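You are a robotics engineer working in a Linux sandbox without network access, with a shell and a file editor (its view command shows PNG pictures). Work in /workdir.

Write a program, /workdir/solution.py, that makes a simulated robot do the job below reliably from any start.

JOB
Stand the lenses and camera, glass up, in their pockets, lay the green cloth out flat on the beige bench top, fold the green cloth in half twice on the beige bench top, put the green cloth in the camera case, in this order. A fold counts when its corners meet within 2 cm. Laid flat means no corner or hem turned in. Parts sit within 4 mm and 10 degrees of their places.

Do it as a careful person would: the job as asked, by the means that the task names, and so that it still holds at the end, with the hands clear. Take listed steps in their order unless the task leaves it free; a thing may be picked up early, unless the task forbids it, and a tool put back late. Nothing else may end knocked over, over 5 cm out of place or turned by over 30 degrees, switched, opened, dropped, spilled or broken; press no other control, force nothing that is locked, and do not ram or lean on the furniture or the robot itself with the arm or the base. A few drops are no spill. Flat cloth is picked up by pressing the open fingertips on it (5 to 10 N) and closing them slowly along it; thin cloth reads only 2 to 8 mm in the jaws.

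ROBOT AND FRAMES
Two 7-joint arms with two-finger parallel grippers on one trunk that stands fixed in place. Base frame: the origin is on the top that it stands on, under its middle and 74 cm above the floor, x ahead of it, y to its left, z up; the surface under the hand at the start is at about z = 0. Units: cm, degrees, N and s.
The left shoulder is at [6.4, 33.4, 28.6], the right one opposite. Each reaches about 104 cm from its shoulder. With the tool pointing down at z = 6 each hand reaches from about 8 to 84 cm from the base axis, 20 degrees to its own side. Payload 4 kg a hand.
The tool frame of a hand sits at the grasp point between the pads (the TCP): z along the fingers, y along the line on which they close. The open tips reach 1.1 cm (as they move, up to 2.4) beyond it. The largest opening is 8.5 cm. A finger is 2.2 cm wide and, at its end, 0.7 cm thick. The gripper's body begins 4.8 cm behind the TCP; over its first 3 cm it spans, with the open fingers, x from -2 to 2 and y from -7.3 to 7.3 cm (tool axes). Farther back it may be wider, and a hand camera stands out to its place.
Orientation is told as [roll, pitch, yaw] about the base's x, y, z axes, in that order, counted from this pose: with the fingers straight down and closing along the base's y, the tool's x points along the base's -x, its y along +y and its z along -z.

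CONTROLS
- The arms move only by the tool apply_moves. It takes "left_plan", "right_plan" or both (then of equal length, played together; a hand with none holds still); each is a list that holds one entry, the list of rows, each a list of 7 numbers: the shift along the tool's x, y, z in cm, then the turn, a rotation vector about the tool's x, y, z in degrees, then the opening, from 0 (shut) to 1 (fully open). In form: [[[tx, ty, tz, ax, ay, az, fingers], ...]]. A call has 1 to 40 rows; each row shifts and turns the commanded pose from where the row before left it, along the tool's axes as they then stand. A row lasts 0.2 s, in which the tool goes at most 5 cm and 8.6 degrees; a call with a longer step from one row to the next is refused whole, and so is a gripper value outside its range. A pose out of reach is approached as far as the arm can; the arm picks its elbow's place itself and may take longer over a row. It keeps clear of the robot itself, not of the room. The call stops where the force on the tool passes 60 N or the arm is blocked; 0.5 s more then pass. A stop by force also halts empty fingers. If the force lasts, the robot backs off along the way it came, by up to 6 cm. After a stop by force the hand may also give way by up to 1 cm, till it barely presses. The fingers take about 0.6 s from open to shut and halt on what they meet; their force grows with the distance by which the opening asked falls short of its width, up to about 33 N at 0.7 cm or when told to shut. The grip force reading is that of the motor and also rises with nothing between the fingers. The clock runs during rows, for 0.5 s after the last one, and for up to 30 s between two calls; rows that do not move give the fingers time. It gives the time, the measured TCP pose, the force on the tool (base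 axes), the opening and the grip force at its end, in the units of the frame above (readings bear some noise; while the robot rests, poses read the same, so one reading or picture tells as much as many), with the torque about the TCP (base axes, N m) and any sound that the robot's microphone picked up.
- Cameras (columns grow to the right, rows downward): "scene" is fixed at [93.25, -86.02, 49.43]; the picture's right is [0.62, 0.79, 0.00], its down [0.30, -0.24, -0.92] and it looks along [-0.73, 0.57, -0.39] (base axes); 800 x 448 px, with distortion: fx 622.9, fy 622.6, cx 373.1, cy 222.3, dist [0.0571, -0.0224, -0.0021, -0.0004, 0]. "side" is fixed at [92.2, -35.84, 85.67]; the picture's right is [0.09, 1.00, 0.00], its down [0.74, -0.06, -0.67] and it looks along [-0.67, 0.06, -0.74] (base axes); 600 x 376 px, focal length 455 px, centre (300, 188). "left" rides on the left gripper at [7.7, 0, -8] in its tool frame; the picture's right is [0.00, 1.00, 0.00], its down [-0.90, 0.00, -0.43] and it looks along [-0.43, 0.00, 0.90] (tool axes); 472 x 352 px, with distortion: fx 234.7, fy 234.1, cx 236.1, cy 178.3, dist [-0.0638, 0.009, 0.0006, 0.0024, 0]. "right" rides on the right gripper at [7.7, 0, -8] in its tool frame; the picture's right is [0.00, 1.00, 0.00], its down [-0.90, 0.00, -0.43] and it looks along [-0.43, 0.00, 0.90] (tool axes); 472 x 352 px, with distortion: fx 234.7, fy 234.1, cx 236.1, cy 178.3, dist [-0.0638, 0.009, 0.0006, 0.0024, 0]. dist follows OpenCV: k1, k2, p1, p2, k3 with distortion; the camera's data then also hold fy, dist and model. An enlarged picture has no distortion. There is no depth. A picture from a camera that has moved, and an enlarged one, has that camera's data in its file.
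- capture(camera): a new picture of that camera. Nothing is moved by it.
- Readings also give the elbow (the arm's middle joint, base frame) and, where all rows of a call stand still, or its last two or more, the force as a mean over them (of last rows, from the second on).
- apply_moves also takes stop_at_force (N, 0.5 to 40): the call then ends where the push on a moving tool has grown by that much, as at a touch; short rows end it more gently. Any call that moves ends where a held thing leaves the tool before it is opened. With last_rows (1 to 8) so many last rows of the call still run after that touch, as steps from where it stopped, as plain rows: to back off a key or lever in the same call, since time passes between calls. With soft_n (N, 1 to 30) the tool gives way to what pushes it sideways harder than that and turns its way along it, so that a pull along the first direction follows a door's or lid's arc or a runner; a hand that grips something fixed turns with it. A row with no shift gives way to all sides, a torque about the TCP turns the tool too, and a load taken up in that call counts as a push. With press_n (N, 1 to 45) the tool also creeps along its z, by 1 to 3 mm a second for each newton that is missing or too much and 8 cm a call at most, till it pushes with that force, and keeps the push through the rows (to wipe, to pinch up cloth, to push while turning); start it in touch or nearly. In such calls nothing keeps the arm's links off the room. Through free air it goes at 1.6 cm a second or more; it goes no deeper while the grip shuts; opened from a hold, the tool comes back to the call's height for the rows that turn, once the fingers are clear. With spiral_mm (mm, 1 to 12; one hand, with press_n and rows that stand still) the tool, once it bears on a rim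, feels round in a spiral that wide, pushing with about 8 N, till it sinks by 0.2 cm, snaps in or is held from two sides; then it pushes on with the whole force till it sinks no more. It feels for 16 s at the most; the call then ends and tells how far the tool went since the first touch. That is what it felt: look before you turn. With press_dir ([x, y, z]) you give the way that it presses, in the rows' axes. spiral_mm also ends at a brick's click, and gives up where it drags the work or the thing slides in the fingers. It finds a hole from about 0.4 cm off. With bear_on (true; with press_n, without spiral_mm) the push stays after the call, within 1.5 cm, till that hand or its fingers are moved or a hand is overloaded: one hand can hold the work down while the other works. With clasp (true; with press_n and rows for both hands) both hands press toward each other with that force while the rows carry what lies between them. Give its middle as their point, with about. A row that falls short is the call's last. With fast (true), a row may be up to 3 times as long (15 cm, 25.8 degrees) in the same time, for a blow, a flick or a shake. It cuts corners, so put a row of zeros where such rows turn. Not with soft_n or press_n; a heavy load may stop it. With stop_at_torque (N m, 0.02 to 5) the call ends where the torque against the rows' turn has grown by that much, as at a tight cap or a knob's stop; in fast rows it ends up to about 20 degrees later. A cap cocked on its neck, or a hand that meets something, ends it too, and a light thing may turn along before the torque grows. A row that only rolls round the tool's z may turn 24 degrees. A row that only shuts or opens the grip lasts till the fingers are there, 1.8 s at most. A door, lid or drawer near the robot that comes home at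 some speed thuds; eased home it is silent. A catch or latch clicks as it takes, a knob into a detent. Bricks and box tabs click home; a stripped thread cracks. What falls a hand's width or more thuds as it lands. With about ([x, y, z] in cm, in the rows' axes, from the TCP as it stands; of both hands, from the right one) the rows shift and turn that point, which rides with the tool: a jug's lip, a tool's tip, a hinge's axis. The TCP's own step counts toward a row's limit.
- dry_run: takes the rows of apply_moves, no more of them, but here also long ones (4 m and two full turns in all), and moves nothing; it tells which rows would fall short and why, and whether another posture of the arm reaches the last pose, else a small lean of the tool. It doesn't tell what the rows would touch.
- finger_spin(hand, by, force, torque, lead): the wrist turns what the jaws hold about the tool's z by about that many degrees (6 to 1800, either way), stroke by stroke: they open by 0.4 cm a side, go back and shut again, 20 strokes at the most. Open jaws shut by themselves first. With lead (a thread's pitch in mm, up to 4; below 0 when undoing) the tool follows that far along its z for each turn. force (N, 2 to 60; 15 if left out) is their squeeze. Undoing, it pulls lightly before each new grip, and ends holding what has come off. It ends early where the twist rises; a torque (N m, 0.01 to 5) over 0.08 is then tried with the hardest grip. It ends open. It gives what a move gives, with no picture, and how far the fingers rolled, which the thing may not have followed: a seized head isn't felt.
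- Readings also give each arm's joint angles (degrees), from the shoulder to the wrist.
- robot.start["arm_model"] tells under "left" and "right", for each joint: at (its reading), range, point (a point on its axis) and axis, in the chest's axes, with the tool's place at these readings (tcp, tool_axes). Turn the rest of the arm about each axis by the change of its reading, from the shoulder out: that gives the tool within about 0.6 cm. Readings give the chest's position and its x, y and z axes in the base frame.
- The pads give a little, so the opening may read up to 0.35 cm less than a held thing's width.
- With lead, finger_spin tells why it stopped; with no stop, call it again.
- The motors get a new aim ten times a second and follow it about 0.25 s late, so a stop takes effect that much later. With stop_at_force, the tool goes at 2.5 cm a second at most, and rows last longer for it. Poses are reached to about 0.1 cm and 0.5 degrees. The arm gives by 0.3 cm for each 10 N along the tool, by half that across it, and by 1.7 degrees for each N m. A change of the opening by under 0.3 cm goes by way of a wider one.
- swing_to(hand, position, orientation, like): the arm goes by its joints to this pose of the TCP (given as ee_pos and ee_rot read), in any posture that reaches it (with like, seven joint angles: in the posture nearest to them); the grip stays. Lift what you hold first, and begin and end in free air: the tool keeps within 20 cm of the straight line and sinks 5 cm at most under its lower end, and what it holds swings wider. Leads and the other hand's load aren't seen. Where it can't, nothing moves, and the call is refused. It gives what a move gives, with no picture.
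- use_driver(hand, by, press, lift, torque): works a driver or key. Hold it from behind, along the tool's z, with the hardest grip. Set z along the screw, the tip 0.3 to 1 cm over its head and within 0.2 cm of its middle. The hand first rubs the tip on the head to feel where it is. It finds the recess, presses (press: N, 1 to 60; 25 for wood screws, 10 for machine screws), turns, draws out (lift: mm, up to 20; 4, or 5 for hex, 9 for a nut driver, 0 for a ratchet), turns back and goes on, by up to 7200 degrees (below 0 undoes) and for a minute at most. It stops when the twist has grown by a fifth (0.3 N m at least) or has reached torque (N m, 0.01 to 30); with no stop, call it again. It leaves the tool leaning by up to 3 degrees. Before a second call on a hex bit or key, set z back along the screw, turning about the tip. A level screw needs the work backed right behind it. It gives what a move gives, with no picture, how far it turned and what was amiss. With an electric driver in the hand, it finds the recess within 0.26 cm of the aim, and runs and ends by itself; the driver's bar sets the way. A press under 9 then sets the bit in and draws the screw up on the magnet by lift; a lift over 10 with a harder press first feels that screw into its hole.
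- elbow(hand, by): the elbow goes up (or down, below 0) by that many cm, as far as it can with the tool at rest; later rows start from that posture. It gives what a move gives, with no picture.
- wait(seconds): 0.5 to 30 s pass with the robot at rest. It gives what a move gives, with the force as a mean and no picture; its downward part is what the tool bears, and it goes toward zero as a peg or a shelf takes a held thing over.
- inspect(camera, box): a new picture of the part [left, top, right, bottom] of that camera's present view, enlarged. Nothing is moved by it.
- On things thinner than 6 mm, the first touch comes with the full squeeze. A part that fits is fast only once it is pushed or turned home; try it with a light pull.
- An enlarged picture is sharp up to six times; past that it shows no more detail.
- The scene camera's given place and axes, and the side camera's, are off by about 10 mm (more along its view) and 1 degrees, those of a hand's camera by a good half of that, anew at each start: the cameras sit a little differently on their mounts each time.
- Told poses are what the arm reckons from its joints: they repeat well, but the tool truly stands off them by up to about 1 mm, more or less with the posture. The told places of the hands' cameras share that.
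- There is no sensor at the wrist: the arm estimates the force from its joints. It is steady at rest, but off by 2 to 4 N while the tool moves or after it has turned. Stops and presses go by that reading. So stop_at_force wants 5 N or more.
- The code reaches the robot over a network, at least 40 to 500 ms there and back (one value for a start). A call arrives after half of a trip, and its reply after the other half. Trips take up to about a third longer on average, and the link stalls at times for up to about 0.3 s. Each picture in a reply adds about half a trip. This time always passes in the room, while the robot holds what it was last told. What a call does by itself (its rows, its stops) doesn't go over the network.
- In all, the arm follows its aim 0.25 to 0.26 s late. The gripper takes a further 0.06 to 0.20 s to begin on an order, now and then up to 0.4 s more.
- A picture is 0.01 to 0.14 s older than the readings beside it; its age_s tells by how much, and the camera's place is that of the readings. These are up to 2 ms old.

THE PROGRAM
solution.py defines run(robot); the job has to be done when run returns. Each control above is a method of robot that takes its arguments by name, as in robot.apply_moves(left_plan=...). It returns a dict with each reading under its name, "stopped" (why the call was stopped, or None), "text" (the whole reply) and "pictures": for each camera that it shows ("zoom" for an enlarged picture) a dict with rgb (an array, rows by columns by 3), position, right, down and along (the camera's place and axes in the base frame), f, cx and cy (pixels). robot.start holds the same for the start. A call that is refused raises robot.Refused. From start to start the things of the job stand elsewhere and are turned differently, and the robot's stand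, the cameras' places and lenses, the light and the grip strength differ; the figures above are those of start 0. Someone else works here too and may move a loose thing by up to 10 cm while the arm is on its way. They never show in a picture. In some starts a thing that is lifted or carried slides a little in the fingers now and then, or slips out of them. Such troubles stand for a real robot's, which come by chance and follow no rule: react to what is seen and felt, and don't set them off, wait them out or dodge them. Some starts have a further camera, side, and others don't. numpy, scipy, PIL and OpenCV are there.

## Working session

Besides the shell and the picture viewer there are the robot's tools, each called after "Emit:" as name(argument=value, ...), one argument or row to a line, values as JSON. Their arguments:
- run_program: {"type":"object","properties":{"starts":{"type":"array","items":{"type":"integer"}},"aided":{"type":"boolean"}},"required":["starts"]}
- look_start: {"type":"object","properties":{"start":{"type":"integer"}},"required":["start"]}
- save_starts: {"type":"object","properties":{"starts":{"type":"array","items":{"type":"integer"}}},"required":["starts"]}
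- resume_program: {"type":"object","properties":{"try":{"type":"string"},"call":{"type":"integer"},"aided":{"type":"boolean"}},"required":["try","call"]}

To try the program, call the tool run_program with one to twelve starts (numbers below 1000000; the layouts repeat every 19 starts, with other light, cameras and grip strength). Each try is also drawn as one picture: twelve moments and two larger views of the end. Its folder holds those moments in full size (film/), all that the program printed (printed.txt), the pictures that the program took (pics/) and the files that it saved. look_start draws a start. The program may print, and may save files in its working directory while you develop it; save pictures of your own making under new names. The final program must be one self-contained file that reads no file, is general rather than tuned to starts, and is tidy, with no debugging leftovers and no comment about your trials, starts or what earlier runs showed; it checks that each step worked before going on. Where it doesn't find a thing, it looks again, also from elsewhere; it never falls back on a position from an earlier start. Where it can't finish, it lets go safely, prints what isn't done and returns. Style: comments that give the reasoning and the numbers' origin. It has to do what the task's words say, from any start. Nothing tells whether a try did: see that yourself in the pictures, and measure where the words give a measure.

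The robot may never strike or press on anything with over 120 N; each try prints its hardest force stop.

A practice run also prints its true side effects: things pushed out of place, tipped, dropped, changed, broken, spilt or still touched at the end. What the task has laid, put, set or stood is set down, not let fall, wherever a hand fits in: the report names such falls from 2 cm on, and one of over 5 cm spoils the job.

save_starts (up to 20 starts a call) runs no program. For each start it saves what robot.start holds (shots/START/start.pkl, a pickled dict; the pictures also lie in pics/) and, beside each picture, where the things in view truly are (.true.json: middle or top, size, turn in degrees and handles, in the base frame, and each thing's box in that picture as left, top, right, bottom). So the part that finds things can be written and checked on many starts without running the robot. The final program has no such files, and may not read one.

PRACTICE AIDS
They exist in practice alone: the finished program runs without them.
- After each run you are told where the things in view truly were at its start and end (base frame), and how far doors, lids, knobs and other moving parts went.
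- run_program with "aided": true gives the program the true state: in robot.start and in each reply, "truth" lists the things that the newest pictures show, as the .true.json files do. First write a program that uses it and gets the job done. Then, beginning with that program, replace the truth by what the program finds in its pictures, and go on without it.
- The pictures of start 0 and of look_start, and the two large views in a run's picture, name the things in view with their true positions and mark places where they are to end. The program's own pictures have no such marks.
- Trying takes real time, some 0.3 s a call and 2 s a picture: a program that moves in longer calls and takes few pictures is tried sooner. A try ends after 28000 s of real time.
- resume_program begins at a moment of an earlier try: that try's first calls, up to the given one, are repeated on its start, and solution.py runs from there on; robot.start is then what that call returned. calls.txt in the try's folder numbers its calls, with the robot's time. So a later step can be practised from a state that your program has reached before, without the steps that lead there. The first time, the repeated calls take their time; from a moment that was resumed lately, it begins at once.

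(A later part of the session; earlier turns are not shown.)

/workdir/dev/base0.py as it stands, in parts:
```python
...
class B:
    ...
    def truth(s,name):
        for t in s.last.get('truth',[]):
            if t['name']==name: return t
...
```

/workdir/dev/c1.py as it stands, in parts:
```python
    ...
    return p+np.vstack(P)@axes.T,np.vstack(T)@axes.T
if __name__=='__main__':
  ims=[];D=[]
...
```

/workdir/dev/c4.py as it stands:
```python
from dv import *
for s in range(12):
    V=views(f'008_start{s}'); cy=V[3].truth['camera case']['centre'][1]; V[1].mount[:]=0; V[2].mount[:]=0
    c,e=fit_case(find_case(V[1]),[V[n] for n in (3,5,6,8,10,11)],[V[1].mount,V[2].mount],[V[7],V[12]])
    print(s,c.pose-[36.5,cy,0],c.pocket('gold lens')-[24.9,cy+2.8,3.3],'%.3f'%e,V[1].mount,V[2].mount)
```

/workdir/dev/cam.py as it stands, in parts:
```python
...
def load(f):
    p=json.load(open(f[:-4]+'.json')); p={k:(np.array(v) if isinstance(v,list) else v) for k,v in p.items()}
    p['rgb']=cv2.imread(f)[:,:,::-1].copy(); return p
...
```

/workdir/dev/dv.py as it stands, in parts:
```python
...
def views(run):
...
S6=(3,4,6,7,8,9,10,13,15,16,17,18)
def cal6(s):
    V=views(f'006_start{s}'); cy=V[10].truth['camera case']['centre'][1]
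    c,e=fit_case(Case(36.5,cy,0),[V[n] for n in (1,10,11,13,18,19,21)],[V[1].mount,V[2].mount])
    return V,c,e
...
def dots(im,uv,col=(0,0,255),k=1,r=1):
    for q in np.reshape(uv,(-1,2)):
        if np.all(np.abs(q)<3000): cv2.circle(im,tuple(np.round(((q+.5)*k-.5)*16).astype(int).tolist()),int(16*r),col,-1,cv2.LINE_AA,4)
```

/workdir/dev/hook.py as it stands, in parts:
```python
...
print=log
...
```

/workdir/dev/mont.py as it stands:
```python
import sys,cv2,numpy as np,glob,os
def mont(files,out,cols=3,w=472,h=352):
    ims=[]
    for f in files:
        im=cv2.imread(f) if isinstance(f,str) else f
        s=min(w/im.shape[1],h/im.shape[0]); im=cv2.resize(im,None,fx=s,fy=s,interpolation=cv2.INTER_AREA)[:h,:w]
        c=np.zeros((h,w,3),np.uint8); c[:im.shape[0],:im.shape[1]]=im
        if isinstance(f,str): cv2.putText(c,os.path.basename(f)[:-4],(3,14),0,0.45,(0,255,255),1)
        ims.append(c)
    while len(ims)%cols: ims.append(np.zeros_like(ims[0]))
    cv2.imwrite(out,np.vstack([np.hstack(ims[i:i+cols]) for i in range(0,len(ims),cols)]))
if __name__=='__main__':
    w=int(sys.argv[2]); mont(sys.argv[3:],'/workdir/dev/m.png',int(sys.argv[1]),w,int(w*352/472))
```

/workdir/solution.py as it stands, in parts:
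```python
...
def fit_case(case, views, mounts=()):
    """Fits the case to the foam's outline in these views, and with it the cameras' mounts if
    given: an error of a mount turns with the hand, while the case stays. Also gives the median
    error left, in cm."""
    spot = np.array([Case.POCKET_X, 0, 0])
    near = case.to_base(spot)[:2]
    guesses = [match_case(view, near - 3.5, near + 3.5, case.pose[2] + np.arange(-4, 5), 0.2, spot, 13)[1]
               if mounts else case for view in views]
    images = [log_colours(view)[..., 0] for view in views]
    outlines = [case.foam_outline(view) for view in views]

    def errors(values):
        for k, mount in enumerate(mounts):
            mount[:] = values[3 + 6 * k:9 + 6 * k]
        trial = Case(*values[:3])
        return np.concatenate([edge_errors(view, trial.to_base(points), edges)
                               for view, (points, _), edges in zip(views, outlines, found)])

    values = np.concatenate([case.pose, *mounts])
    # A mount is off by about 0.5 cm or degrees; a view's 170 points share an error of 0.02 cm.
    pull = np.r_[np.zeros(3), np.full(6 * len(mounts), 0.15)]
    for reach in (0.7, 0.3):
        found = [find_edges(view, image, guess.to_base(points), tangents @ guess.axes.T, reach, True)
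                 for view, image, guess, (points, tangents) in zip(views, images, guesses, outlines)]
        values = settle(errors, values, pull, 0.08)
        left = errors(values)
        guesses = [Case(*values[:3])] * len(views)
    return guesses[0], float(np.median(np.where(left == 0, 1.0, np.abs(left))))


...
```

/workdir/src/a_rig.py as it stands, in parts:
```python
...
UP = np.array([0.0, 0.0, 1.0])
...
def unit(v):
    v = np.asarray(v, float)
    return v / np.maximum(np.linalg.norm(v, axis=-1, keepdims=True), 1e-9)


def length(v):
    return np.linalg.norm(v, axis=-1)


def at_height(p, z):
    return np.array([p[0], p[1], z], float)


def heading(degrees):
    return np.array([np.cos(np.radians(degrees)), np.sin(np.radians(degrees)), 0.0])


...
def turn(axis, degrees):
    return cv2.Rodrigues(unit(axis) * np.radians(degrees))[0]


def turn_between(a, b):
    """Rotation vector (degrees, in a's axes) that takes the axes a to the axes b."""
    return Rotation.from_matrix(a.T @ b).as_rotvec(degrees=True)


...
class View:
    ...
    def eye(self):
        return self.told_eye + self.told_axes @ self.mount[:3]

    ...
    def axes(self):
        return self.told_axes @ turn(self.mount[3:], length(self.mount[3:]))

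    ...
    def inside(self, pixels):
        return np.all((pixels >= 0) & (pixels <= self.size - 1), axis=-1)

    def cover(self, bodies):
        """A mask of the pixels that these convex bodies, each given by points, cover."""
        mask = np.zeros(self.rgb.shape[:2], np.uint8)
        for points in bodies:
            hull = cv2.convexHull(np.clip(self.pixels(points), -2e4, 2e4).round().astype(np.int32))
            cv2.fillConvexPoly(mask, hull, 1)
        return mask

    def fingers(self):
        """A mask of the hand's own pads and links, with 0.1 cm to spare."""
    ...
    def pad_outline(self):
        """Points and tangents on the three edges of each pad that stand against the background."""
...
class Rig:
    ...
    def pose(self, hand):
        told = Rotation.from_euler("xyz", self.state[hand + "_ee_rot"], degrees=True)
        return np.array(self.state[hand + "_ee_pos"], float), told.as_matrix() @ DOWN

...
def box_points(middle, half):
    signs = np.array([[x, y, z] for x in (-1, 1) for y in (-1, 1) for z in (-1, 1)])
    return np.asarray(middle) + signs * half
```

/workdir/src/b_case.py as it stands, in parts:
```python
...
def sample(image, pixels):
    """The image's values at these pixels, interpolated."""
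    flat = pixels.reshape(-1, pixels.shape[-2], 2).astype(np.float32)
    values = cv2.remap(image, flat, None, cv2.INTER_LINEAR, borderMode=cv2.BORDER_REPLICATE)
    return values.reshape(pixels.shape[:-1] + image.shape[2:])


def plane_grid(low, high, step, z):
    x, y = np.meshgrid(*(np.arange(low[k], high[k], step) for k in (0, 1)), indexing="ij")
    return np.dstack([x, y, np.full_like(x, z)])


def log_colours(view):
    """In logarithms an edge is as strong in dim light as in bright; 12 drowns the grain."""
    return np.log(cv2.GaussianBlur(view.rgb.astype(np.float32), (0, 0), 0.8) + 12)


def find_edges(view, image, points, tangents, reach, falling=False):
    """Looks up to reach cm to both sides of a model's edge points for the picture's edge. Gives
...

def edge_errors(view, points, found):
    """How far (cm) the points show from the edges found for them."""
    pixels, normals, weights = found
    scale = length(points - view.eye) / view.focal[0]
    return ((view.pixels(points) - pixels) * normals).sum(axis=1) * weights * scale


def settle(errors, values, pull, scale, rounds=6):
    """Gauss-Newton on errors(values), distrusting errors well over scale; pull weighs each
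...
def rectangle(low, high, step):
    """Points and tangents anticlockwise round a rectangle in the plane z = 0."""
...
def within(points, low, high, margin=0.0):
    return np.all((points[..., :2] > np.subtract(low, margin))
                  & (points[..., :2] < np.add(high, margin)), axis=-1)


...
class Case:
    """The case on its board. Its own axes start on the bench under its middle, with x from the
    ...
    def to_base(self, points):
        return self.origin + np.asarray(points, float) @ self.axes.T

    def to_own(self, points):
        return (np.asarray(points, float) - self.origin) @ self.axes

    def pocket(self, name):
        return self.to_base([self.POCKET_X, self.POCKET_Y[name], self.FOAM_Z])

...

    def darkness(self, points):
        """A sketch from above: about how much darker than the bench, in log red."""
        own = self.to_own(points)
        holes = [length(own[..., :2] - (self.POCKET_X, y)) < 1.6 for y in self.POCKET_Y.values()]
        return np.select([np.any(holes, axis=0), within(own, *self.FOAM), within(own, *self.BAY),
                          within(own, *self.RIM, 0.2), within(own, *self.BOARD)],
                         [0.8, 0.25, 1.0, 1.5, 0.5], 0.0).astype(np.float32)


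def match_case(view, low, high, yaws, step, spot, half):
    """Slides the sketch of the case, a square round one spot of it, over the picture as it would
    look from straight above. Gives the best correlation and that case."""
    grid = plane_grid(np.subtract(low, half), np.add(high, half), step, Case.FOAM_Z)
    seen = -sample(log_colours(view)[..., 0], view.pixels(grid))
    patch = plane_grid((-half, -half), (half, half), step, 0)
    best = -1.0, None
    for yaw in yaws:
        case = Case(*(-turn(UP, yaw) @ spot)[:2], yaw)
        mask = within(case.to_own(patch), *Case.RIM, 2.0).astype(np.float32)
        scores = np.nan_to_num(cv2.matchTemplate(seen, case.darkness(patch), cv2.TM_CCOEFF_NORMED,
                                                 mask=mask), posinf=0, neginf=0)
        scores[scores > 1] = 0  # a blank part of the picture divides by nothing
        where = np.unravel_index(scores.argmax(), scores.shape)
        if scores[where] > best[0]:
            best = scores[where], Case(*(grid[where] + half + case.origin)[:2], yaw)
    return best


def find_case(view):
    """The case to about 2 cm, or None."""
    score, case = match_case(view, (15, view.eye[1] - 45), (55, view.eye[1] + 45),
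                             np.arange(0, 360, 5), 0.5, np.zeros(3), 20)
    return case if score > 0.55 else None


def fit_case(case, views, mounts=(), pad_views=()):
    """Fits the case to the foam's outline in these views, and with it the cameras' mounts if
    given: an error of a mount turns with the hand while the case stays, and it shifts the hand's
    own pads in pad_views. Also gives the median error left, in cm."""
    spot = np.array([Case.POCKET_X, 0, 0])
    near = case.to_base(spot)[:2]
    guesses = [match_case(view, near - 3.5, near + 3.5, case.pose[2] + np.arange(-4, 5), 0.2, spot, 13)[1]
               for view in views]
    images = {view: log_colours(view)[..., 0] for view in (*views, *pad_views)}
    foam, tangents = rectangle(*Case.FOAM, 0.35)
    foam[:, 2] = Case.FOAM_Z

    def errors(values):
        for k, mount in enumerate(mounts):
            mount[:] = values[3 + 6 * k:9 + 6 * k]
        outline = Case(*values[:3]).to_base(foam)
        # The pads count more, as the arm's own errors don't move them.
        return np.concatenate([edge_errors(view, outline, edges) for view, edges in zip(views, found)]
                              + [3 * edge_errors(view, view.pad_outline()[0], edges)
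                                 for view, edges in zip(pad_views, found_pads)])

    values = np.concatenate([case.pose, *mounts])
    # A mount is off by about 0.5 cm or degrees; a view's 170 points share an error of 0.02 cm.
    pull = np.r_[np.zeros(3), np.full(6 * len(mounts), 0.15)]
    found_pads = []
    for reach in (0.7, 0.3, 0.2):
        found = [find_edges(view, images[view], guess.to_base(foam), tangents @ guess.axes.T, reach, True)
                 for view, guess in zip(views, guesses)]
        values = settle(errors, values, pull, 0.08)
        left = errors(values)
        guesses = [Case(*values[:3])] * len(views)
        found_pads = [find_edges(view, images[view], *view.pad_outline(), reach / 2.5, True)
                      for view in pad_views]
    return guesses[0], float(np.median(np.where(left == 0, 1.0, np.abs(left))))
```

```bash
cd /workdir && python3 - <<'E'
s=open('src/b_case.py').read()
s=s.replace('''def edge_errors(view''','''def find_pads(view):
    """The edges of the hand's own pads, wherever the camera's error has put them."""
    image = log_colours(view)[..., 2]
    points, tangents = view.pad_outline()
    along = unit(view.pixels(points + 0.01 * tangents) - view.pixels(points))
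    across = 2.5 * np.c_[-along[:, 1], along[:, 0]]
    shifts = np.mgrid[-1.4:1.4:0.08, -1.4:1.4:0.08, -2.5:2.5:0.25].reshape(3, -1).T @ view.axes.T
    pixels = view.pixels(points + shifts[:, None])
    contrast = np.minimum(sample(image, pixels - across) - sample(image, pixels + across), 0.6)
    return find_edges(view, image, points + shifts[contrast.sum(axis=1).argmax()], tangents, 0.12, True)


def edge_errors(view''')
s=s.replace('''    images = {view: log_colours(view)[..., 0] for view in (*views, *pad_views)}
''','''    images = [log_colours(view)[..., 0] for view in views]
    found_pads = [find_pads(view) for view in pad_views]
''').replace('''    found_pads = []
''','').replace('''        found_pads = [find_edges(view, images[view], *view.pad_outline(), reach / 2.5, True)
                      for view in pad_views]
''','').replace('''find_edges(view, images[view], guess.to_base(foam), tangents @ guess.axes.T, reach, True)
                 for view, guess in zip(views, guesses)]''','''find_edges(view, image, guess.to_base(foam), tangents @ guess.axes.T, reach, True)
                 for view, image, guess in zip(views, images, guesses)]''').replace('for reach in (0.7, 0.3, 0.2):','for reach in (0.7, 0.25):')
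open('src/b_case.py','w').write(s)
E
cd dev; time python3 c4.py
```

```text
0 [ 0.05 -0.05 -0.21] [ 0.06 -0.01  0.  ] 0.026 [ 0.2   0.06  0.73 -0.33 -0.37 -0.07] [ 0.14 -0.59 -0.04 -0.52 -0.26  0.26]
1 [ 0.08 -0.01 -0.17] [0.09 0.03 0.  ] 0.016 [ 0.07 -0.28 -0.97  0.29 -0.74  0.27] [ 0.27 -0.99 -0.83  0.04 -0.49  0.33]
2 [ 0.02 -0.05 -0.28] [0.03 0.01 0.  ] 0.021 [-0.38  0.24  0.61 -0.68 -0.98  0.64] [-0.39  0.26  0.37 -0.73 -0.86  0.26]
3 [0.06 0.04 0.18] [0.05 0.   0.  ] 0.024 [ 0.73 -0.14 -1.02 -0.32  0.06  0.19] [-0.36 -0.27 -0.6  -0.3  -0.04 -0.68]
4 [0.05 0.02 0.01] [0.05 0.02 0.  ] 0.012 [-0.09 -0.59 -0.33 -0.03  0.27 -0.4 ] [ 0.23  0.27 -0.1  -0.31 -0.24 -0.33]
5 [ 0.03 -0.02 -0.05] [ 0.03 -0.01  0.  ] 0.010 [ 0.3  -0.03 -0.02 -0.17  0.24  0.17] [ 0.09  0.3  -1.46  0.11  0.1   0.52]
6 [ 0.03 -0.01  0.01] [ 0.03 -0.02  0.  ] 0.015 [ 0.58  0.08  0.11 -0.49 -0.03 -0.12] [ 0.12  0.14 -0.46  0.12  0.71  0.12]
7 [ 0.01  0.01 -0.01] [0.01 0.01 0.  ] 0.013 [ 0.74  0.36  0.26 -0.11 -0.17 -0.54] [-0.22 -0.42 -0.19 -0.32 -0.14 -0.08]
8 [ 0.04 -0.01 -0.04] [0.04 0.   0.  ] 0.016 [-0.39  0.36 -0.39 -0.44 -0.08 -0.09] [-0.06 -0.09  0.76 -0.35 -0.29  0.16]
9 [ 0.05 -0.02 -0.13] [0.06 0.   0.  ] 0.013 [ 0.03 -0.01  0.29 -0.38  0.47 -0.44] [-0.32  0.19  1.01  0.24 -0.35  0.29]
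10 [-0.04 -0.09 -0.08] [-0.04 -0.07  0.  ] 0.018 [-0.19 -0.39  1.87 -0.34 -0.15 -0.23] [-0.37 -0.79  0.11  0.13 -0.1  -0.28]
11 [0.06 0.03 0.27] [ 0.04 -0.02  0.  ] 0.018 [-0.23  0.28 -0.42 -0.72  0.15  0.43] [-0.13 -0.29 -0.02  0.62 -0.32  0.2 ]
real	0m14.334s
user	0m13.949s
sys	0m0.713s
```

```bash
cd /workdir/dev && cat > c5.py <<'E'
from dv import *
ims=[]
for s in (0,2,3,10,11):
    V=views(f'008_start{s}'); cy=V[3].truth['camera case']['centre'][1]; V[1].mount[:]=0; V[2].mount[:]=0
    c,e=fit_case(find_case(V[1]),[V[n] for n in (3,5,6,8,10,11)],[V[1].mount,V[2].mount],[V[7],V[12]])
    print(s,*[ '%s'%np.r_[(k.pocket('gold lens')-[24.9,cy+2.8,3.3])[:2],k.pose[2],e] for n in (3,5,6,8,10,11) for k,e in [fit_case(c,[V[n]])]])
    print('  ',*[turn_between(V[n].told_axes,np.array([V[n].d['pic'][k] for k in('right','down','along')]).T) for n in (3,5,6,8,10,11)])
    for n in (7,12):
        v=V[n]; im=v.rgb[:,:,::-1].copy(); dots(im,v.pixels(v.pad_outline()[0])); dots(im,find_pads(v)[0],(0,255,0)); ims.append(im)
mont(ims[:8],'m.png',4,400,297)
E
python3 c5.py
```

```text
0 [ 0.   -0.01 -0.54  0.03] [ 0.07 -0.   -0.16  0.01] [ 0.04 -0.02 -0.22  0.01] [ 0.1   0.03 -0.3   0.01] [ 0.08 -0.03 -0.38  0.01] [ 0.11 -0.01 -0.16  0.03]
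   [-0.01 -0.04 -0.08] [ 0.01  0.1  -0.03] [-0.05  0.05  0.03] [-0.    0.04 -0.03] [-0.11  0.02 -0.02] [-0.05 -0.1  -0.11]
2 [ 0.05  0.03 -0.51  0.03] [ 0.05  0.09 -0.01  0.02] [ 0.05  0.02 -0.14  0.01] [ 0.03  0.   -0.28  0.01] [ 0.04 -0.01 -0.39  0.01] [ 3.87 -3.29 -6.61  1.  ]
   [-0.11  0.07 -0.04] [-0.17 -0.04  0.05] [-0.03 -0.03 -0.05] [-0.1  -0.07 -0.01] [ 0.02 -0.06  0.01] [0.02 0.08 0.02]
3 [0.12 0.02 0.22 0.02] [0.07 0.02 0.23 0.01] [ 0.07 -0.03  0.33  0.01] [ 0.03 -0.01  0.22  0.  ] [ 0.05 -0.01  0.12  0.01] [-0.1   0.01  0.43  0.07]
   [-0.06 -0.05 -0.02] [ 0.03  0.02 -0.05] [-0.06  0.1   0.05] [ 0.08 -0.02  0.02] [-0.02  0.05 -0.02] [-0.1   0.05  0.02]
10 [ 0.07  0.09 -0.51  0.04] [-0.02  0.12  0.05  0.02] [-0.03 -0.09 -0.04  0.01] [-0.04 -0.07 -0.12  0.01] [-0.04 -0.07 -0.16  0.01] [-0.03 -0.06  0.1   0.02]
   [-0.09 -0.07 -0.01] [-0.    0.01  0.06] [-0.04  0.03  0.06] [ 0.02 -0.03 -0.04] [-0.03  0.09  0.04] [-0.07 -0.1   0.01]
11 [ 0.03 -0.05 -0.28  0.05] [ 0.04 -0.02  0.35  0.01] [ 0.06 -0.08  0.24  0.  ] [ 0.02 -0.02  0.37  0.  ] [ 0.03 -0.    0.25  0.  ] [0.04 0.03 0.28 0.01]
   [-0.02  0.    0.05] [-0.12 -0.01  0.07] [-0.12 -0.1   0.02] [-0.05 -0.04  0.05] [-0.03 -0.05  0.05] [-0.01  0.01  0.03]
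```

View /workdir/dev/m.png

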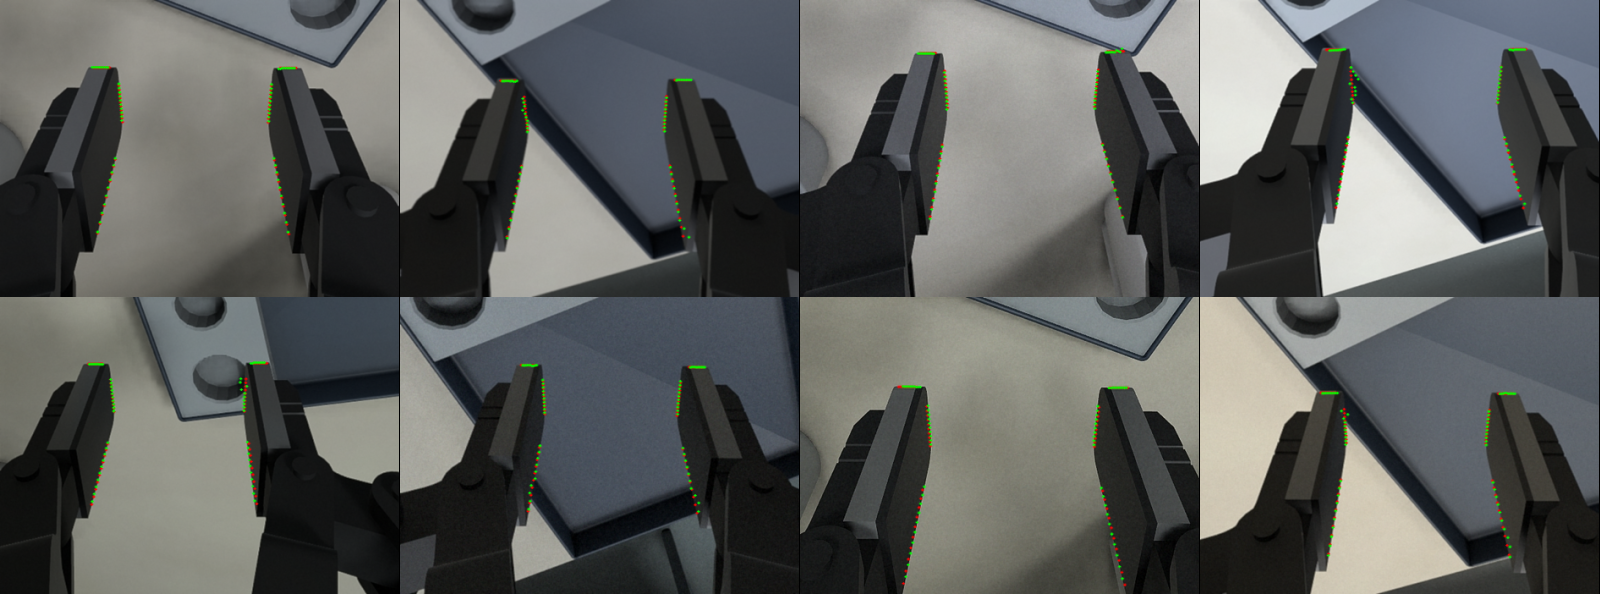

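```bash
cd /workdir/dev && cat > c6.py <<'E'
from dv import *
ims=[]
for s,ns in ((2,(3,11)),(3,(3,11)),(11,(3,11)),(10,(3,5))):
    V=views(f'008_start{s}'); V[1].mount[:]=0; V[2].mount[:]=0
    c,e=fit_case(find_case(V[1]),[V[n] for n in (3,5,6,8,10,11)],[V[1].mount,V[2].mount],[V[7],V[12]])
    P,T=rectangle(*Case.FOAM,0.35); P[:,2]=3.3
    for n in ns:
        v=V[n]; im=v.rgb[:,:,::-1].copy(); dots(im,v.pixels(c.to_base(P))); dots(im,find_edges(v,log_colours(v)[...,0],c.to_base(P),T,0.25,True)[0],(0,255,0)); ims.append(im)
mont(ims[:8],'m.png',4,440,327)
E
python3 c6.py
```

```text
(no output)
```

View /workdir/dev/m.png

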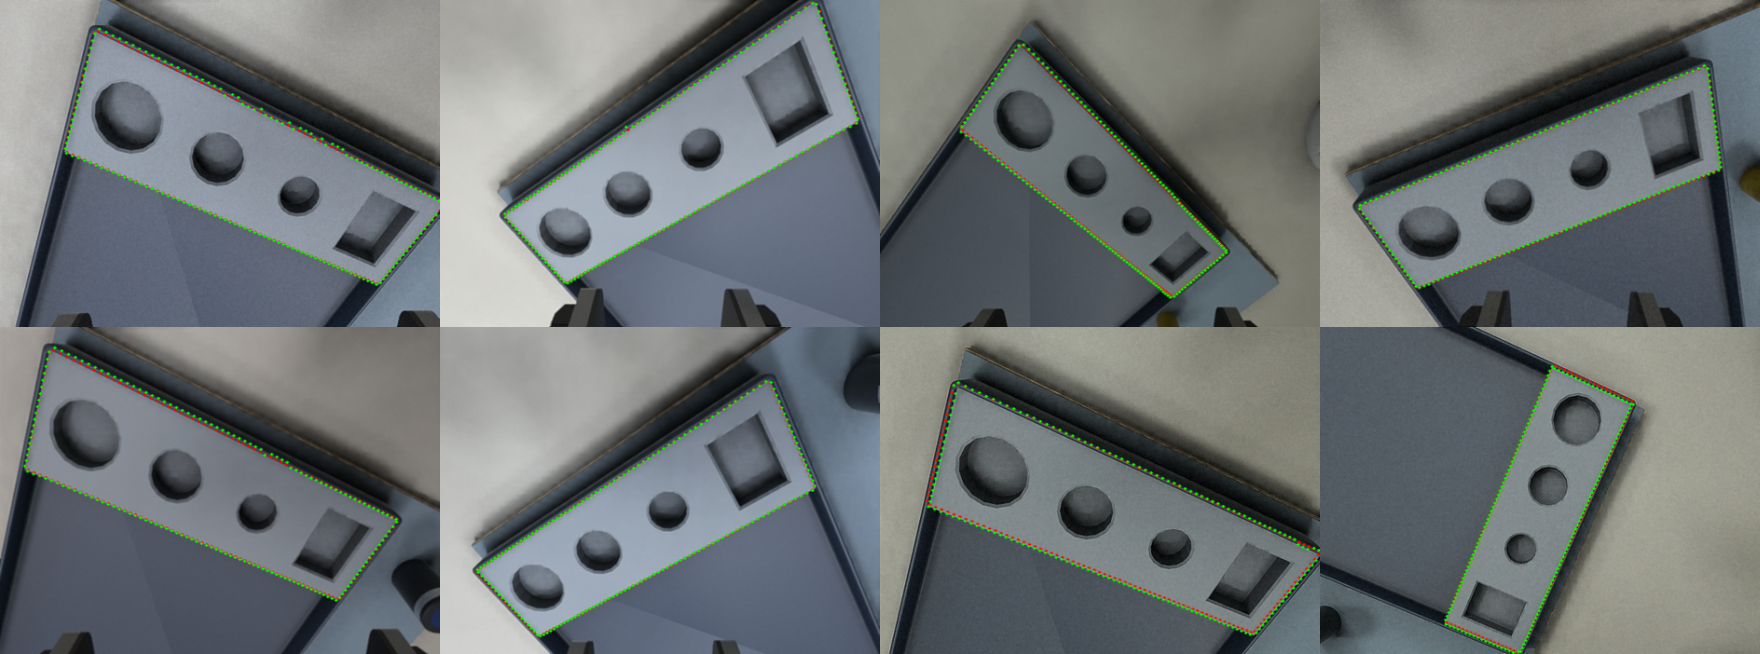

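```bash
cd /workdir && python3 - <<'E'
s=open('src/b_case.py').read()
a=s.index('def match_case')
s=s[:a]+'''def match_case(view, region, low, high, yaws, step):
    """Slides a region of the case's sketch over the picture as it would look from straight above,
    with the region's middle between low and high. Gives the best correlation and that case."""
    middle = at_height(np.mean(region, axis=0), 0)
    half = np.ceil(length(np.subtract(*region)) / 2)
    grid = plane_grid(np.subtract(low, half), np.add(high, half), step, Case.FOAM_Z)
    seen = -sample(log_colours(view)[..., 0], view.pixels(grid))
    patch = plane_grid((-half, -half), (half, half), step, 0)
    best = -1.0, None
    for yaw in yaws:
        case = Case(*(-turn(UP, yaw) @ middle)[:2], yaw)
        mask = within(case.to_own(patch), *region).astype(np.float32)
        scores = np.nan_to_num(cv2.matchTemplate(seen, case.darkness(patch), cv2.TM_CCOEFF_NORMED,
                                                 mask=mask), posinf=0, neginf=0)
        scores[scores > 1] = 0  # a blank part of the picture divides by nothing
        where = np.unravel_index(scores.argmax(), scores.shape)
        if scores[where] > best[0]:
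            best = scores[where], Case(*(grid[where] + half + case.origin)[:2], yaw)
    return best


def find_case(view):
    """The case to about 2 cm, or None."""
    score, case = match_case(view, ((-17.3, -13.4), (17.3, 13.4)), (15, view.eye[1] - 45),
                             (55, view.eye[1] + 45), np.arange(0, 360, 5), 0.5)
    return case if score > 0.55 else None


def find_strip(view, case):
    """The case to a few mm as this view has it, from its strip of pockets."""
    region = Case.FOAM[0], (Case.FOAM[1][0] + 1.0, Case.FOAM[1][1])
    near = case.to_base(at_height(np.mean(region, axis=0), 0))[:2]
    return match_case(view, region, near - 3.5, near + 3.5, case.pose[2] + np.arange(-5, 6), 0.15)[1]


def fit_case(views, guesses, mounts=(), pad_views=()):
    """Fits the case to the foam's outline, which each view shows near its guess, and with it the
    cameras' mounts if given: an error of a mount turns with the hand while the case stays, and it
    shifts the hand's own pads in pad_views. Also gives the share of the outline that fits."""
    foam, tangents = rectangle(*Case.FOAM, 0.35)
    foam[:, 2] = Case.FOAM_Z
    images = []
    for view, guess in zip(views, guesses):
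        # Not in logarithms, where the gleam on the dark rim makes as strong an edge as the foam.
        red = np.exp(log_colours(view)[..., 0])
        inward = guess.to_base(foam + 0.7 * np.cross(UP, tangents))
        images.append(np.minimum(red / np.percentile(sample(red, view.pixels(inward)), 70), 1))
    found_pads = [find_pads(view) for view in pad_views]

    def errors(values):
        for k, mount in enumerate(mounts):
            mount[:] = values[3 + 6 * k:9 + 6 * k]
        outline = Case(*values[:3]).to_base(foam)
        # The pads count more, as the arm's own errors don't move them.
        return np.concatenate([edge_errors(view, outline, edges) for view, edges in zip(views, found)]
                              + [3 * edge_errors(view, view.pad_outline()[0], edges)
                                 for view, edges in zip(pad_views, found_pads)])

    values = np.concatenate([guesses[0].pose, *mounts])
    # A mount is off by about 0.5 cm or degrees; a view's 170 points share an error of 0.02 cm.
    pull = np.r_[np.zeros(3), np.full(6 * len(mounts), 0.15)]
    for reach in (0.7, 0.4, 0.2):
        found = [find_edges(view, image, guess.to_base(foam), tangents @ guess.axes.T, reach, True)
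                 for view, image, guess in zip(views, images, guesses)]
        values = settle(errors, values, pull, 0.08)
        left = np.abs(errors(values))
        guesses = [Case(*values[:3])] * len(views)
    return guesses[0], float(np.mean((left > 0) & (left < 0.07)))
'''
s=s.replace('''    def darkness(self, points):
        """A sketch from above: about how much darker than the bench, in log red."""
        own = self.to_own(points)
        holes = [length(own[..., :2] - (self.POCKET_X, y)) < 1.6 for y in self.POCKET_Y.values()]''','''    def darkness(self, points):
        """A sketch from above: about how much darker than the bench, in log red."""
        own = self.to_own(points)
        holes = [length(own[..., :2] - (self.POCKET_X, y)) < radius
                 for y, radius in zip(self.POCKET_Y.values(), (2.0, 1.65, 1.35, 2.0))]''')
open('src/b_case.py','w').write(s)
s=open('dev/dv.py').read()
s=s.replace("c,e=fit_case(Case(36.5,cy,0),[V[n] for n in (1,10,11,13,18,19,21)],[V[1].mount,V[2].mount])","vs=[V[n] for n in (1,10,11,13,18,19,21)]; c,e=fit_case(vs,[find_strip(v,Case(36.5,cy,0)) for v in vs],[V[1].mount,V[2].mount],[V[12],V[20]])")
open('dev/dv.py','w').write(s)
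E
cd dev; cat > c4.py <<'E'
from dv import *
for s in range(12):
    V=views(f'008_start{s}'); cy=V[3].truth['camera case']['centre'][1]; V[1].mount[:]=0; V[2].mount[:]=0
    vs=[V[n] for n in (3,5,6,8,10,11)]; c0=find_case(V[1])
    c,e=fit_case(vs,[find_strip(v,c0) for v in vs],[V[1].mount,V[2].mount],[V[7],V[12]])
    print(s,c.pose-[36.5,cy,0],c.pocket('gold lens')-[24.9,cy+2.8,3.3],'%.3f'%e,V[1].mount,V[2].mount)
M={}
for s in S6:
    V,c,e=cal6(s); print(s,c.pose,e,V[1].mount); M[s]=(V[1].mount,V[2].mount,c.pose)
pickle.dump(M,open('cal6.pkl','wb'))
E
time python3 c4.py
```

```text
0 [ 0.07 -0.04 -0.18] [ 0.08 -0.    0.  ] 0.968 [ 0.2   0.06  0.71 -0.34 -0.39 -0.08] [ 0.11 -0.6  -0.12 -0.52 -0.2   0.11]
1 [ 0.09 -0.   -0.15] [0.09 0.03 0.  ] 0.989 [ 0.07 -0.3  -1.03  0.25 -0.74  0.27] [ 0.25 -1.01 -0.89  0.01 -0.45  0.28]
2 [ 0.03 -0.   -0.07] [0.03 0.01 0.  ] 0.971 [-0.41  0.24  0.54 -0.67 -0.88  0.57] [-0.43  0.27  0.32 -0.73 -0.75  0.07]
3 [0.08 0.02 0.14] [ 0.08 -0.    0.  ] 0.940 [ 0.77 -0.15 -1.08 -0.31 -0.01  0.35] [-0.37 -0.27 -0.63 -0.31 -0.01 -0.69]
4 [0.05 0.02 0.02] [0.05 0.02 0.  ] 0.992 [-0.09 -0.61 -0.36 -0.06  0.27 -0.39] [ 0.23  0.26 -0.14 -0.34 -0.23 -0.33]
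5 [ 0.03 -0.02 -0.05] [ 0.04 -0.01  0.  ] 0.996 [ 0.3  -0.04 -0.05 -0.19  0.24  0.18] [ 0.09  0.29 -1.49  0.09  0.1   0.52]
6 [ 0.03 -0.01  0.02] [ 0.03 -0.02  0.  ] 0.995 [ 0.58  0.07  0.08 -0.51 -0.02 -0.14] [ 0.12  0.13 -0.49  0.1   0.72  0.11]
7 [ 0.01  0.01 -0.01] [0.01 0.01 0.  ] 0.973 [ 0.75  0.35  0.23 -0.13 -0.17 -0.53] [-0.22 -0.43 -0.21 -0.34 -0.14 -0.08]
8 [ 0.04 -0.01 -0.03] [ 0.04 -0.    0.  ] 0.981 [-0.38  0.36 -0.42 -0.46 -0.09 -0.05] [-0.06 -0.1   0.73 -0.37 -0.3   0.16]
9 [ 0.05 -0.03 -0.18] [0.06 0.   0.  ] 0.986 [ 0.04 -0.01  0.27 -0.4   0.45 -0.39] [-0.31  0.18  0.98  0.21 -0.39  0.33]
10 [-0.    0.03  0.31] [-0.02 -0.03  0.  ] 0.932 [-0.25 -0.36  1.75 -0.11  0.02 -0.56] [-0.44 -0.77  0.03  0.21  0.07 -0.6 ]
11 [0.06 0.02 0.27] [ 0.05 -0.03  0.  ] 0.965 [-0.22  0.26 -0.5  -0.74  0.13  0.49] [-0.14 -0.3  -0.06  0.6  -0.29  0.2 ]
3 [36.58 20.99 -0.17] 0.7728706624605678 [ 0.8  -0.14 -1.07 -0.39 -0.13  0.54]
4 [36.54 -8.98  0.04] 0.8462145110410094 [-0.09 -0.43 -0.44  0.22  0.27 -0.4 ]
6 [36.53 -9.02  0.06] 0.8004731861198738 [ 0.54  0.06  0.01 -0.71  0.04 -0.2 ]
7 [36.51 21.04  0.11] 0.8556782334384858 [ 0.69  0.33  0.2  -0.29 -0.02 -0.57]
8 [36.56 21.01  0.05] 0.8793375394321766 [-0.37  0.34 -0.48 -0.5  -0.1  -0.13]
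9 [36.56 21.04  0.13] 0.86198738170347 [-0.02 -0.01  0.27 -0.39  0.53 -0.71]
10 [36.5  -9.1  -0.22] 0.8541009463722398 [-0.15 -0.19  1.64  0.14 -0.27 -0.03]
13 [36.53 -9.3  -0.19] 0.6466876971608833 [-0.3  -0.64 -0.38  0.05  0.01  0.18]
15 [36.55 -9.03 -0.04] 0.8477917981072555 [-0.02  0.07 -0.66  0.08 -0.04 -0.09]
16 [36.51 -8.93  0.24] 0.8714511041009464 [ 0.57 -0.52  0.83 -0.34  0.4  -0.41]
17 [36.57 -9.05 -0.1 ] 0.861198738170347 [-0.63 -0.49 -0.   -0.2   0.46  0.12]
18 [36.51 20.99 -0.15] 0.8659305993690851 [ 0.05  0.29  1.   -0.37 -0.28  0.61]
real	0m37.620s
user	0m36.343s
sys	0m1.652s
```

```bash
cd /workdir && cat > src/c_parts.py <<'E'


# ---------------------------------------------------------------- seeing the lenses and the camera

CAMERA = "blue camera"
# Radius, height, body and band; for the camera, half of its short side. From enlarged pictures.
SHAPES = {"silver lens": (1.8, 3.8, "silver", "black"), "black lens": (1.45, 5.4, "black", "silver"),
          "gold lens": (1.15, 4.2, "gold", "black"), CAMERA: (1.5, 4.0, "blue", "black")}
CAMERA_HALF_LENGTH, BARREL_RADIUS, BARREL_HEIGHT, GLASS_RADIUS = 2.1, 1.25, 0.9, 0.9
BAND = 0.5, 1.2  # from the glass end


def circle(radius, z, count):
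    angles = np.arange(count) * 2 * np.pi / count
    return np.c_[radius * np.cos(angles), radius * np.sin(angles), np.full(count, z)]


@functools.lru_cache(None)
def skin(name, step):
    """Points about step apart all over a part, in its own axes, with their materials and their
    normals, each as long as the area that its point stands for."""
    radius, height, body, band = SHAPES[name]
    top = height / 2
    patches = []

    def middles(low, high):
        count = max(round((high - low) / step), 1)
        return low + (np.arange(count) + 0.5) * (high - low) / count, (high - low) / count

    def tube(r, low, high, material):
        heights, span = middles(low, high)
        for z in heights:
            count = round(2 * np.pi * r / step)
            patches.append((circle(r, z, count), circle(2 * np.pi * r / count * span, 0, count), material))

    def disc(inner, outer, z, material):
        radii, span = middles(inner, outer)
        for r in radii:
            count = max(round(2 * np.pi * r / step), 3)
            patches.append((circle(r, z, count), circle(0, np.sign(z) * 2 * np.pi * r / count * span, count),
                            material))

    disc(0, GLASS_RADIUS, top, "glass")
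    if name == CAMERA:
        disc(GLASS_RADIUS, BARREL_RADIUS, top, band)
        tube(BARREL_RADIUS, top - BARREL_HEIGHT, top, band)
        ends = np.array([(-CAMERA_HALF_LENGTH, CAMERA_HALF_LENGTH), (-radius, radius),
                         (-top, top - BARREL_HEIGHT)])
        for axis, end in np.ndindex(3, 2):
            lines, spans = zip(*[([ends[k, end]], 1) if k == axis else middles(*ends[k]) for k in range(3)])
            points = np.stack(np.meshgrid(*lines), axis=-1).reshape(-1, 3)
            points = points[(points[:, 2] < ends[2, 1]) | (length(points[:, :2]) > BARREL_RADIUS)]
            normal = np.eye(3)[axis] * (2 * end - 1) * np.prod(spans)
            patches.append((points, np.tile(normal, (len(points), 1)), body))
    else:
        disc(GLASS_RADIUS, radius, top, body)
        tube(radius, top - BAND[0], top, body)
        tube(radius, top - BAND[1], top - BAND[0], band)
        tube(radius, -top, top - BAND[1], body)
        disc(0, radius, -top, body)
    points, normals, materials = zip(*patches)
    return np.vstack(points), np.vstack(normals), np.repeat(materials, [len(p) for p in points])


class Part:
    """A lens or the camera at a pose. Its own z points out of the glass; the camera's x is its
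    long side."""

    def __init__(self, name, middle, axes):
        self.name, self.middle, self.axes = name, np.asarray(middle, float), axes
        self.radius, self.height = SHAPES[name][:2]
        self.axis = axes[:, 2]
        self.tilt = np.degrees(np.arccos(np.clip(axes[2, 2], -1, 1)))

    def to_base(self, points):
        return self.middle + np.asarray(points, float) @ self.axes.T

    def nudged(self, values):
        """Shifted by three values (cm) and turned by three (tens of degrees)."""
        return Part(self.name, self.middle + values[:3], turn(values[3:], 10 * length(values[3:])) @ self.axes)

    def carried(self, before, after):
        """Where it gets to while the tool that holds it goes from one pose to another."""
        turned = after[1] @ before[1].T
        return Part(self.name, after[0] + turned @ (self.middle - before[0]), turned @ self.axes)

    def bodies(self):
        """The corners of its convex pieces."""
        r, top = self.radius, self.height / 2
        if self.name == CAMERA:
            return [self.to_base(box_points([0, 0, -BARREL_HEIGHT / 2],
                                            [CAMERA_HALF_LENGTH, r, top - BARREL_HEIGHT / 2])),
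                    self.to_base(np.vstack([circle(BARREL_RADIUS, z, 36) for z in (top - BARREL_HEIGHT, top)]))]
        bevel = 0.12
        return [self.to_base(np.vstack([circle(r - a, s * (top - bevel + a), 36)
                                        for s in (-1, 1) for a in (0, bevel)]))]

    def edges(self, view):
        """Points and tangents, in the base frame, on its outline and the borders of band and glass."""
        points, tangents = [], []
        bodies = self.bodies()
        facing = self.axis @ unit(view.eye - self.to_base([0, 0, self.height / 2]))
        for k, body in enumerate(bodies):
            hull = body[cv2.convexHull(view.pixels(body).astype(np.float32), returnPoints=False)[:, 0]]
            hull = np.vstack([hull, hull[:1]])
            run = np.r_[0, np.cumsum(length(np.diff(view.pixels(hull), axis=0)))]
            even = np.linspace(0, run[-1], 60 // (k + 1), endpoint=False)
            rim = np.array([np.interp(even, run, column) for column in hull.T]).T
            shown = np.ones(len(rim), bool)
            if len(bodies) == 2 and k == (facing < 0):  # the piece behind the other
                shown = sample(view.cover([bodies[1 - k]]), view.pixels(rim)) == 0
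            points.append(rim[shown])
            tangents.append(unit(np.diff(hull, axis=0))[np.searchsorted(run, even, "right") - 1][shown])
        normals = circle(1, 0, 24) @ self.axes.T
        rings = [(GLASS_RADIUS, 0)] + [(self.radius, down) for down in BAND if self.name != CAMERA]
        for radius, down in rings:
            ring = self.to_base(circle(radius, self.height / 2 - down, 24))
            shown = (unit(view.eye - ring) * (normals if down else self.axis)).sum(axis=1) > 0.3
            points.append(ring[shown])
            tangents.append(np.cross(self.axis, normals)[shown])
        return np.vstack(points), np.vstack(tangents)


def fit_part(part, views, hidden, extra=lambda part: [], reaches=(0.35, 0.2, 0.1)):
    """Fits a part to its edges in these views, leaving out what the masks in hidden cover;
    extra(part) gives further errors to keep small. Also gives the share of the edges that fit."""
    images = [log_colours(view) for view in views]

    def errors(values):
        trial = part.nudged(values)
        return np.concatenate([edge_errors(view, trial.to_base(own), edges) for view, own, edges in found]
                              + [extra(trial)])

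    for reach in reaches:
        found = []
        for view, image, mask in zip(views, images, hidden):
            points, tangents = part.edges(view)
            shown = view.inside(view.pixels(points)) & (sample(mask, view.pixels(points)) == 0)
            if shown.sum() > 15:
                found.append((view, (points[shown] - part.middle) @ part.axes,
                              find_edges(view, image, points[shown], tangents[shown], reach)))
        if not found:
            return part, 0.0
        part = part.nudged(settle(errors, np.zeros(6), np.full(6, 0.1), reach / 3, 4))
    left = np.abs(errors(np.zeros(6)))
    return part, float(np.mean((left > 0) & (left < 0.05)))
E
sed -i '1i import functools\n' src/a_rig.py
cd dev; cat > p0.py <<'E'
from dv import *
CAL=pickle.load(open('/workdir/dev/cal6.pkl','rb'))
def load6(s):
    V=views(f'006_start{s}'); V[1].mount[:],V[2].mount[:],p=CAL[s]
    return V,Case(*p)
def tpart(t,head=90):
    A=turn(heading(head+90),t['tilt'])
    if t['name']==CAMERA: A=A@turn(UP,t['yaw']+90) if t['tilt']<80 else A@turn(UP,head+90)
    return Part(t['name'],t['centre'],A)
def show(v,parts,col=(0,0,255),im=None):
    if im is None: im=v.rgb[:,:,::-1]; im=(255*np.clip(im/np.percentile(im,99),0,1)**0.8).astype(np.uint8).copy()
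    for p in parts: dots(im,v.pixels(p.edges(v)[0]),col,r=1.5)
    return im
if __name__=='__main__':
  ims=[]; R={}
  for s in S6:
    V,c=load6(s); o=[]
    for k,n in enumerate(SHAPES):
        t=V[17].truth[n]; vs=[V[6+k],V[14+k],V[3],V[4]]
        p,q=max((fit_part(tpart(t,h),vs,[v.fingers() for v in vs]) for h in ((75,90,105) if t['tilt'] else (90,))),key=lambda r:r[1]); R[s,n]=(p.middle,p.axes)
        o.append('%s t%.0f/%d q%.2f'%(p.middle-t['centre'],p.tilt,t['tilt'],q))
        if s in (8,15,13): ims+=[show(v,[p])[60:290,120:350] for v in vs[:2]]
    print(s,*o)
  mont(ims,'m.png',8,220,220); pickle.dump(R,open('parts6.pkl','wb'))
E
time python3 p0.py
```

```text
3 [-0.03 -0.01  0.26] t1/0 q0.71 [0.01 0.03 0.15] t0/0 q0.74 [0.   0.03 0.19] t0/0 q0.62 [0.02 0.04 0.15] t18/19 q0.74
4 [ 0.06 -0.03 -0.07] t22/22 q0.70 [-0.05 -0.03  0.04] t0/0 q0.70 [-0.03 -0.01  0.04] t89/90 q0.76 [-0.06  0.05  0.05] t0/0 q0.65
6 [ 0.01 -0.    0.13] t1/0 q0.63 [-0.09 -0.04  0.19] t90/90 q0.64 [-0.04 -0.06  0.28] t91/90 q0.71 [ 0.02 -0.08  0.11] t1/0 q0.59
7 [-0.05 -0.    0.04] t1/0 q0.63 [ 0.01 -0.06  0.28] t0/0 q0.66 [-0.04  0.    0.05] t1/0 q0.60 [-0.05 -0.03  0.21] t1/0 q0.64
8 [ 0.02  0.07 -0.09] t20/20 q0.69 [-0.03 -0.01  0.02] t0/0 q0.66 [-0.03 -0.02 -0.04] t0/0 q0.67 [ 0.04  0.11 -0.07] t89/90 q0.67
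9 [-0.03  0.09  0.01] t1/0 q0.60 [0.02 0.03 0.13] t91/90 q0.69 [-0.04 -0.    0.14] t1/0 q0.47 [-0.06  0.1   0.18] t10/14 q0.46
10 [-0.   -0.1   0.05] t20/19 q0.64 [-0.01 -0.09  0.15] t0/0 q0.59 [ 0.06 -0.09 -0.04] t1/0 q0.61 [ 0.01 -0.01  0.17] t13/12 q0.54
13 [ 0.06 -0.27 -0.21] t21/20 q0.53 [ 0.12 -0.21 -0.09] t4/0 q0.47 [ 0.15 -0.14 -0.19] t1/0 q0.42 [ 0.16 -0.13 -0.11] t2/0 q0.50
15 [-0.03 -0.04  0.04] t94/90 q0.66 [0.01 0.02 0.08] t90/90 q0.69 [-0.    0.01  0.05] t0/0 q0.67 [-0.02 -0.08  0.04] t1/0 q0.49
16 [ 0.06 -0.1   0.15] t0/0 q0.51 [-0.01 -0.11  0.18] t1/0 q0.63 [ 0.02 -0.07  0.22] t1/0 q0.56 [ 0.04 -0.09  0.23] t1/0 q0.65
17 [ 0.07 -0.07 -0.06] t0/0 q0.66 [ 0.03 -0.05  0.  ] t0/0 q0.72 [ 0.14 -0.08 -0.12] t1/0 q0.43 [ 0.07 -0.01  0.01] t0/0 q0.67
18 [-0.04 -0.01  0.02] t1/0 q0.56 [-0.05 -0.04  0.07] t91/90 q0.68 [-0.06  0.01  0.09] t1/0 q0.51 [-0.07  0.1   0.15] t1/0 q0.51
real	0m4.562s
user	0m4.359s
sys	0m0.067s
```

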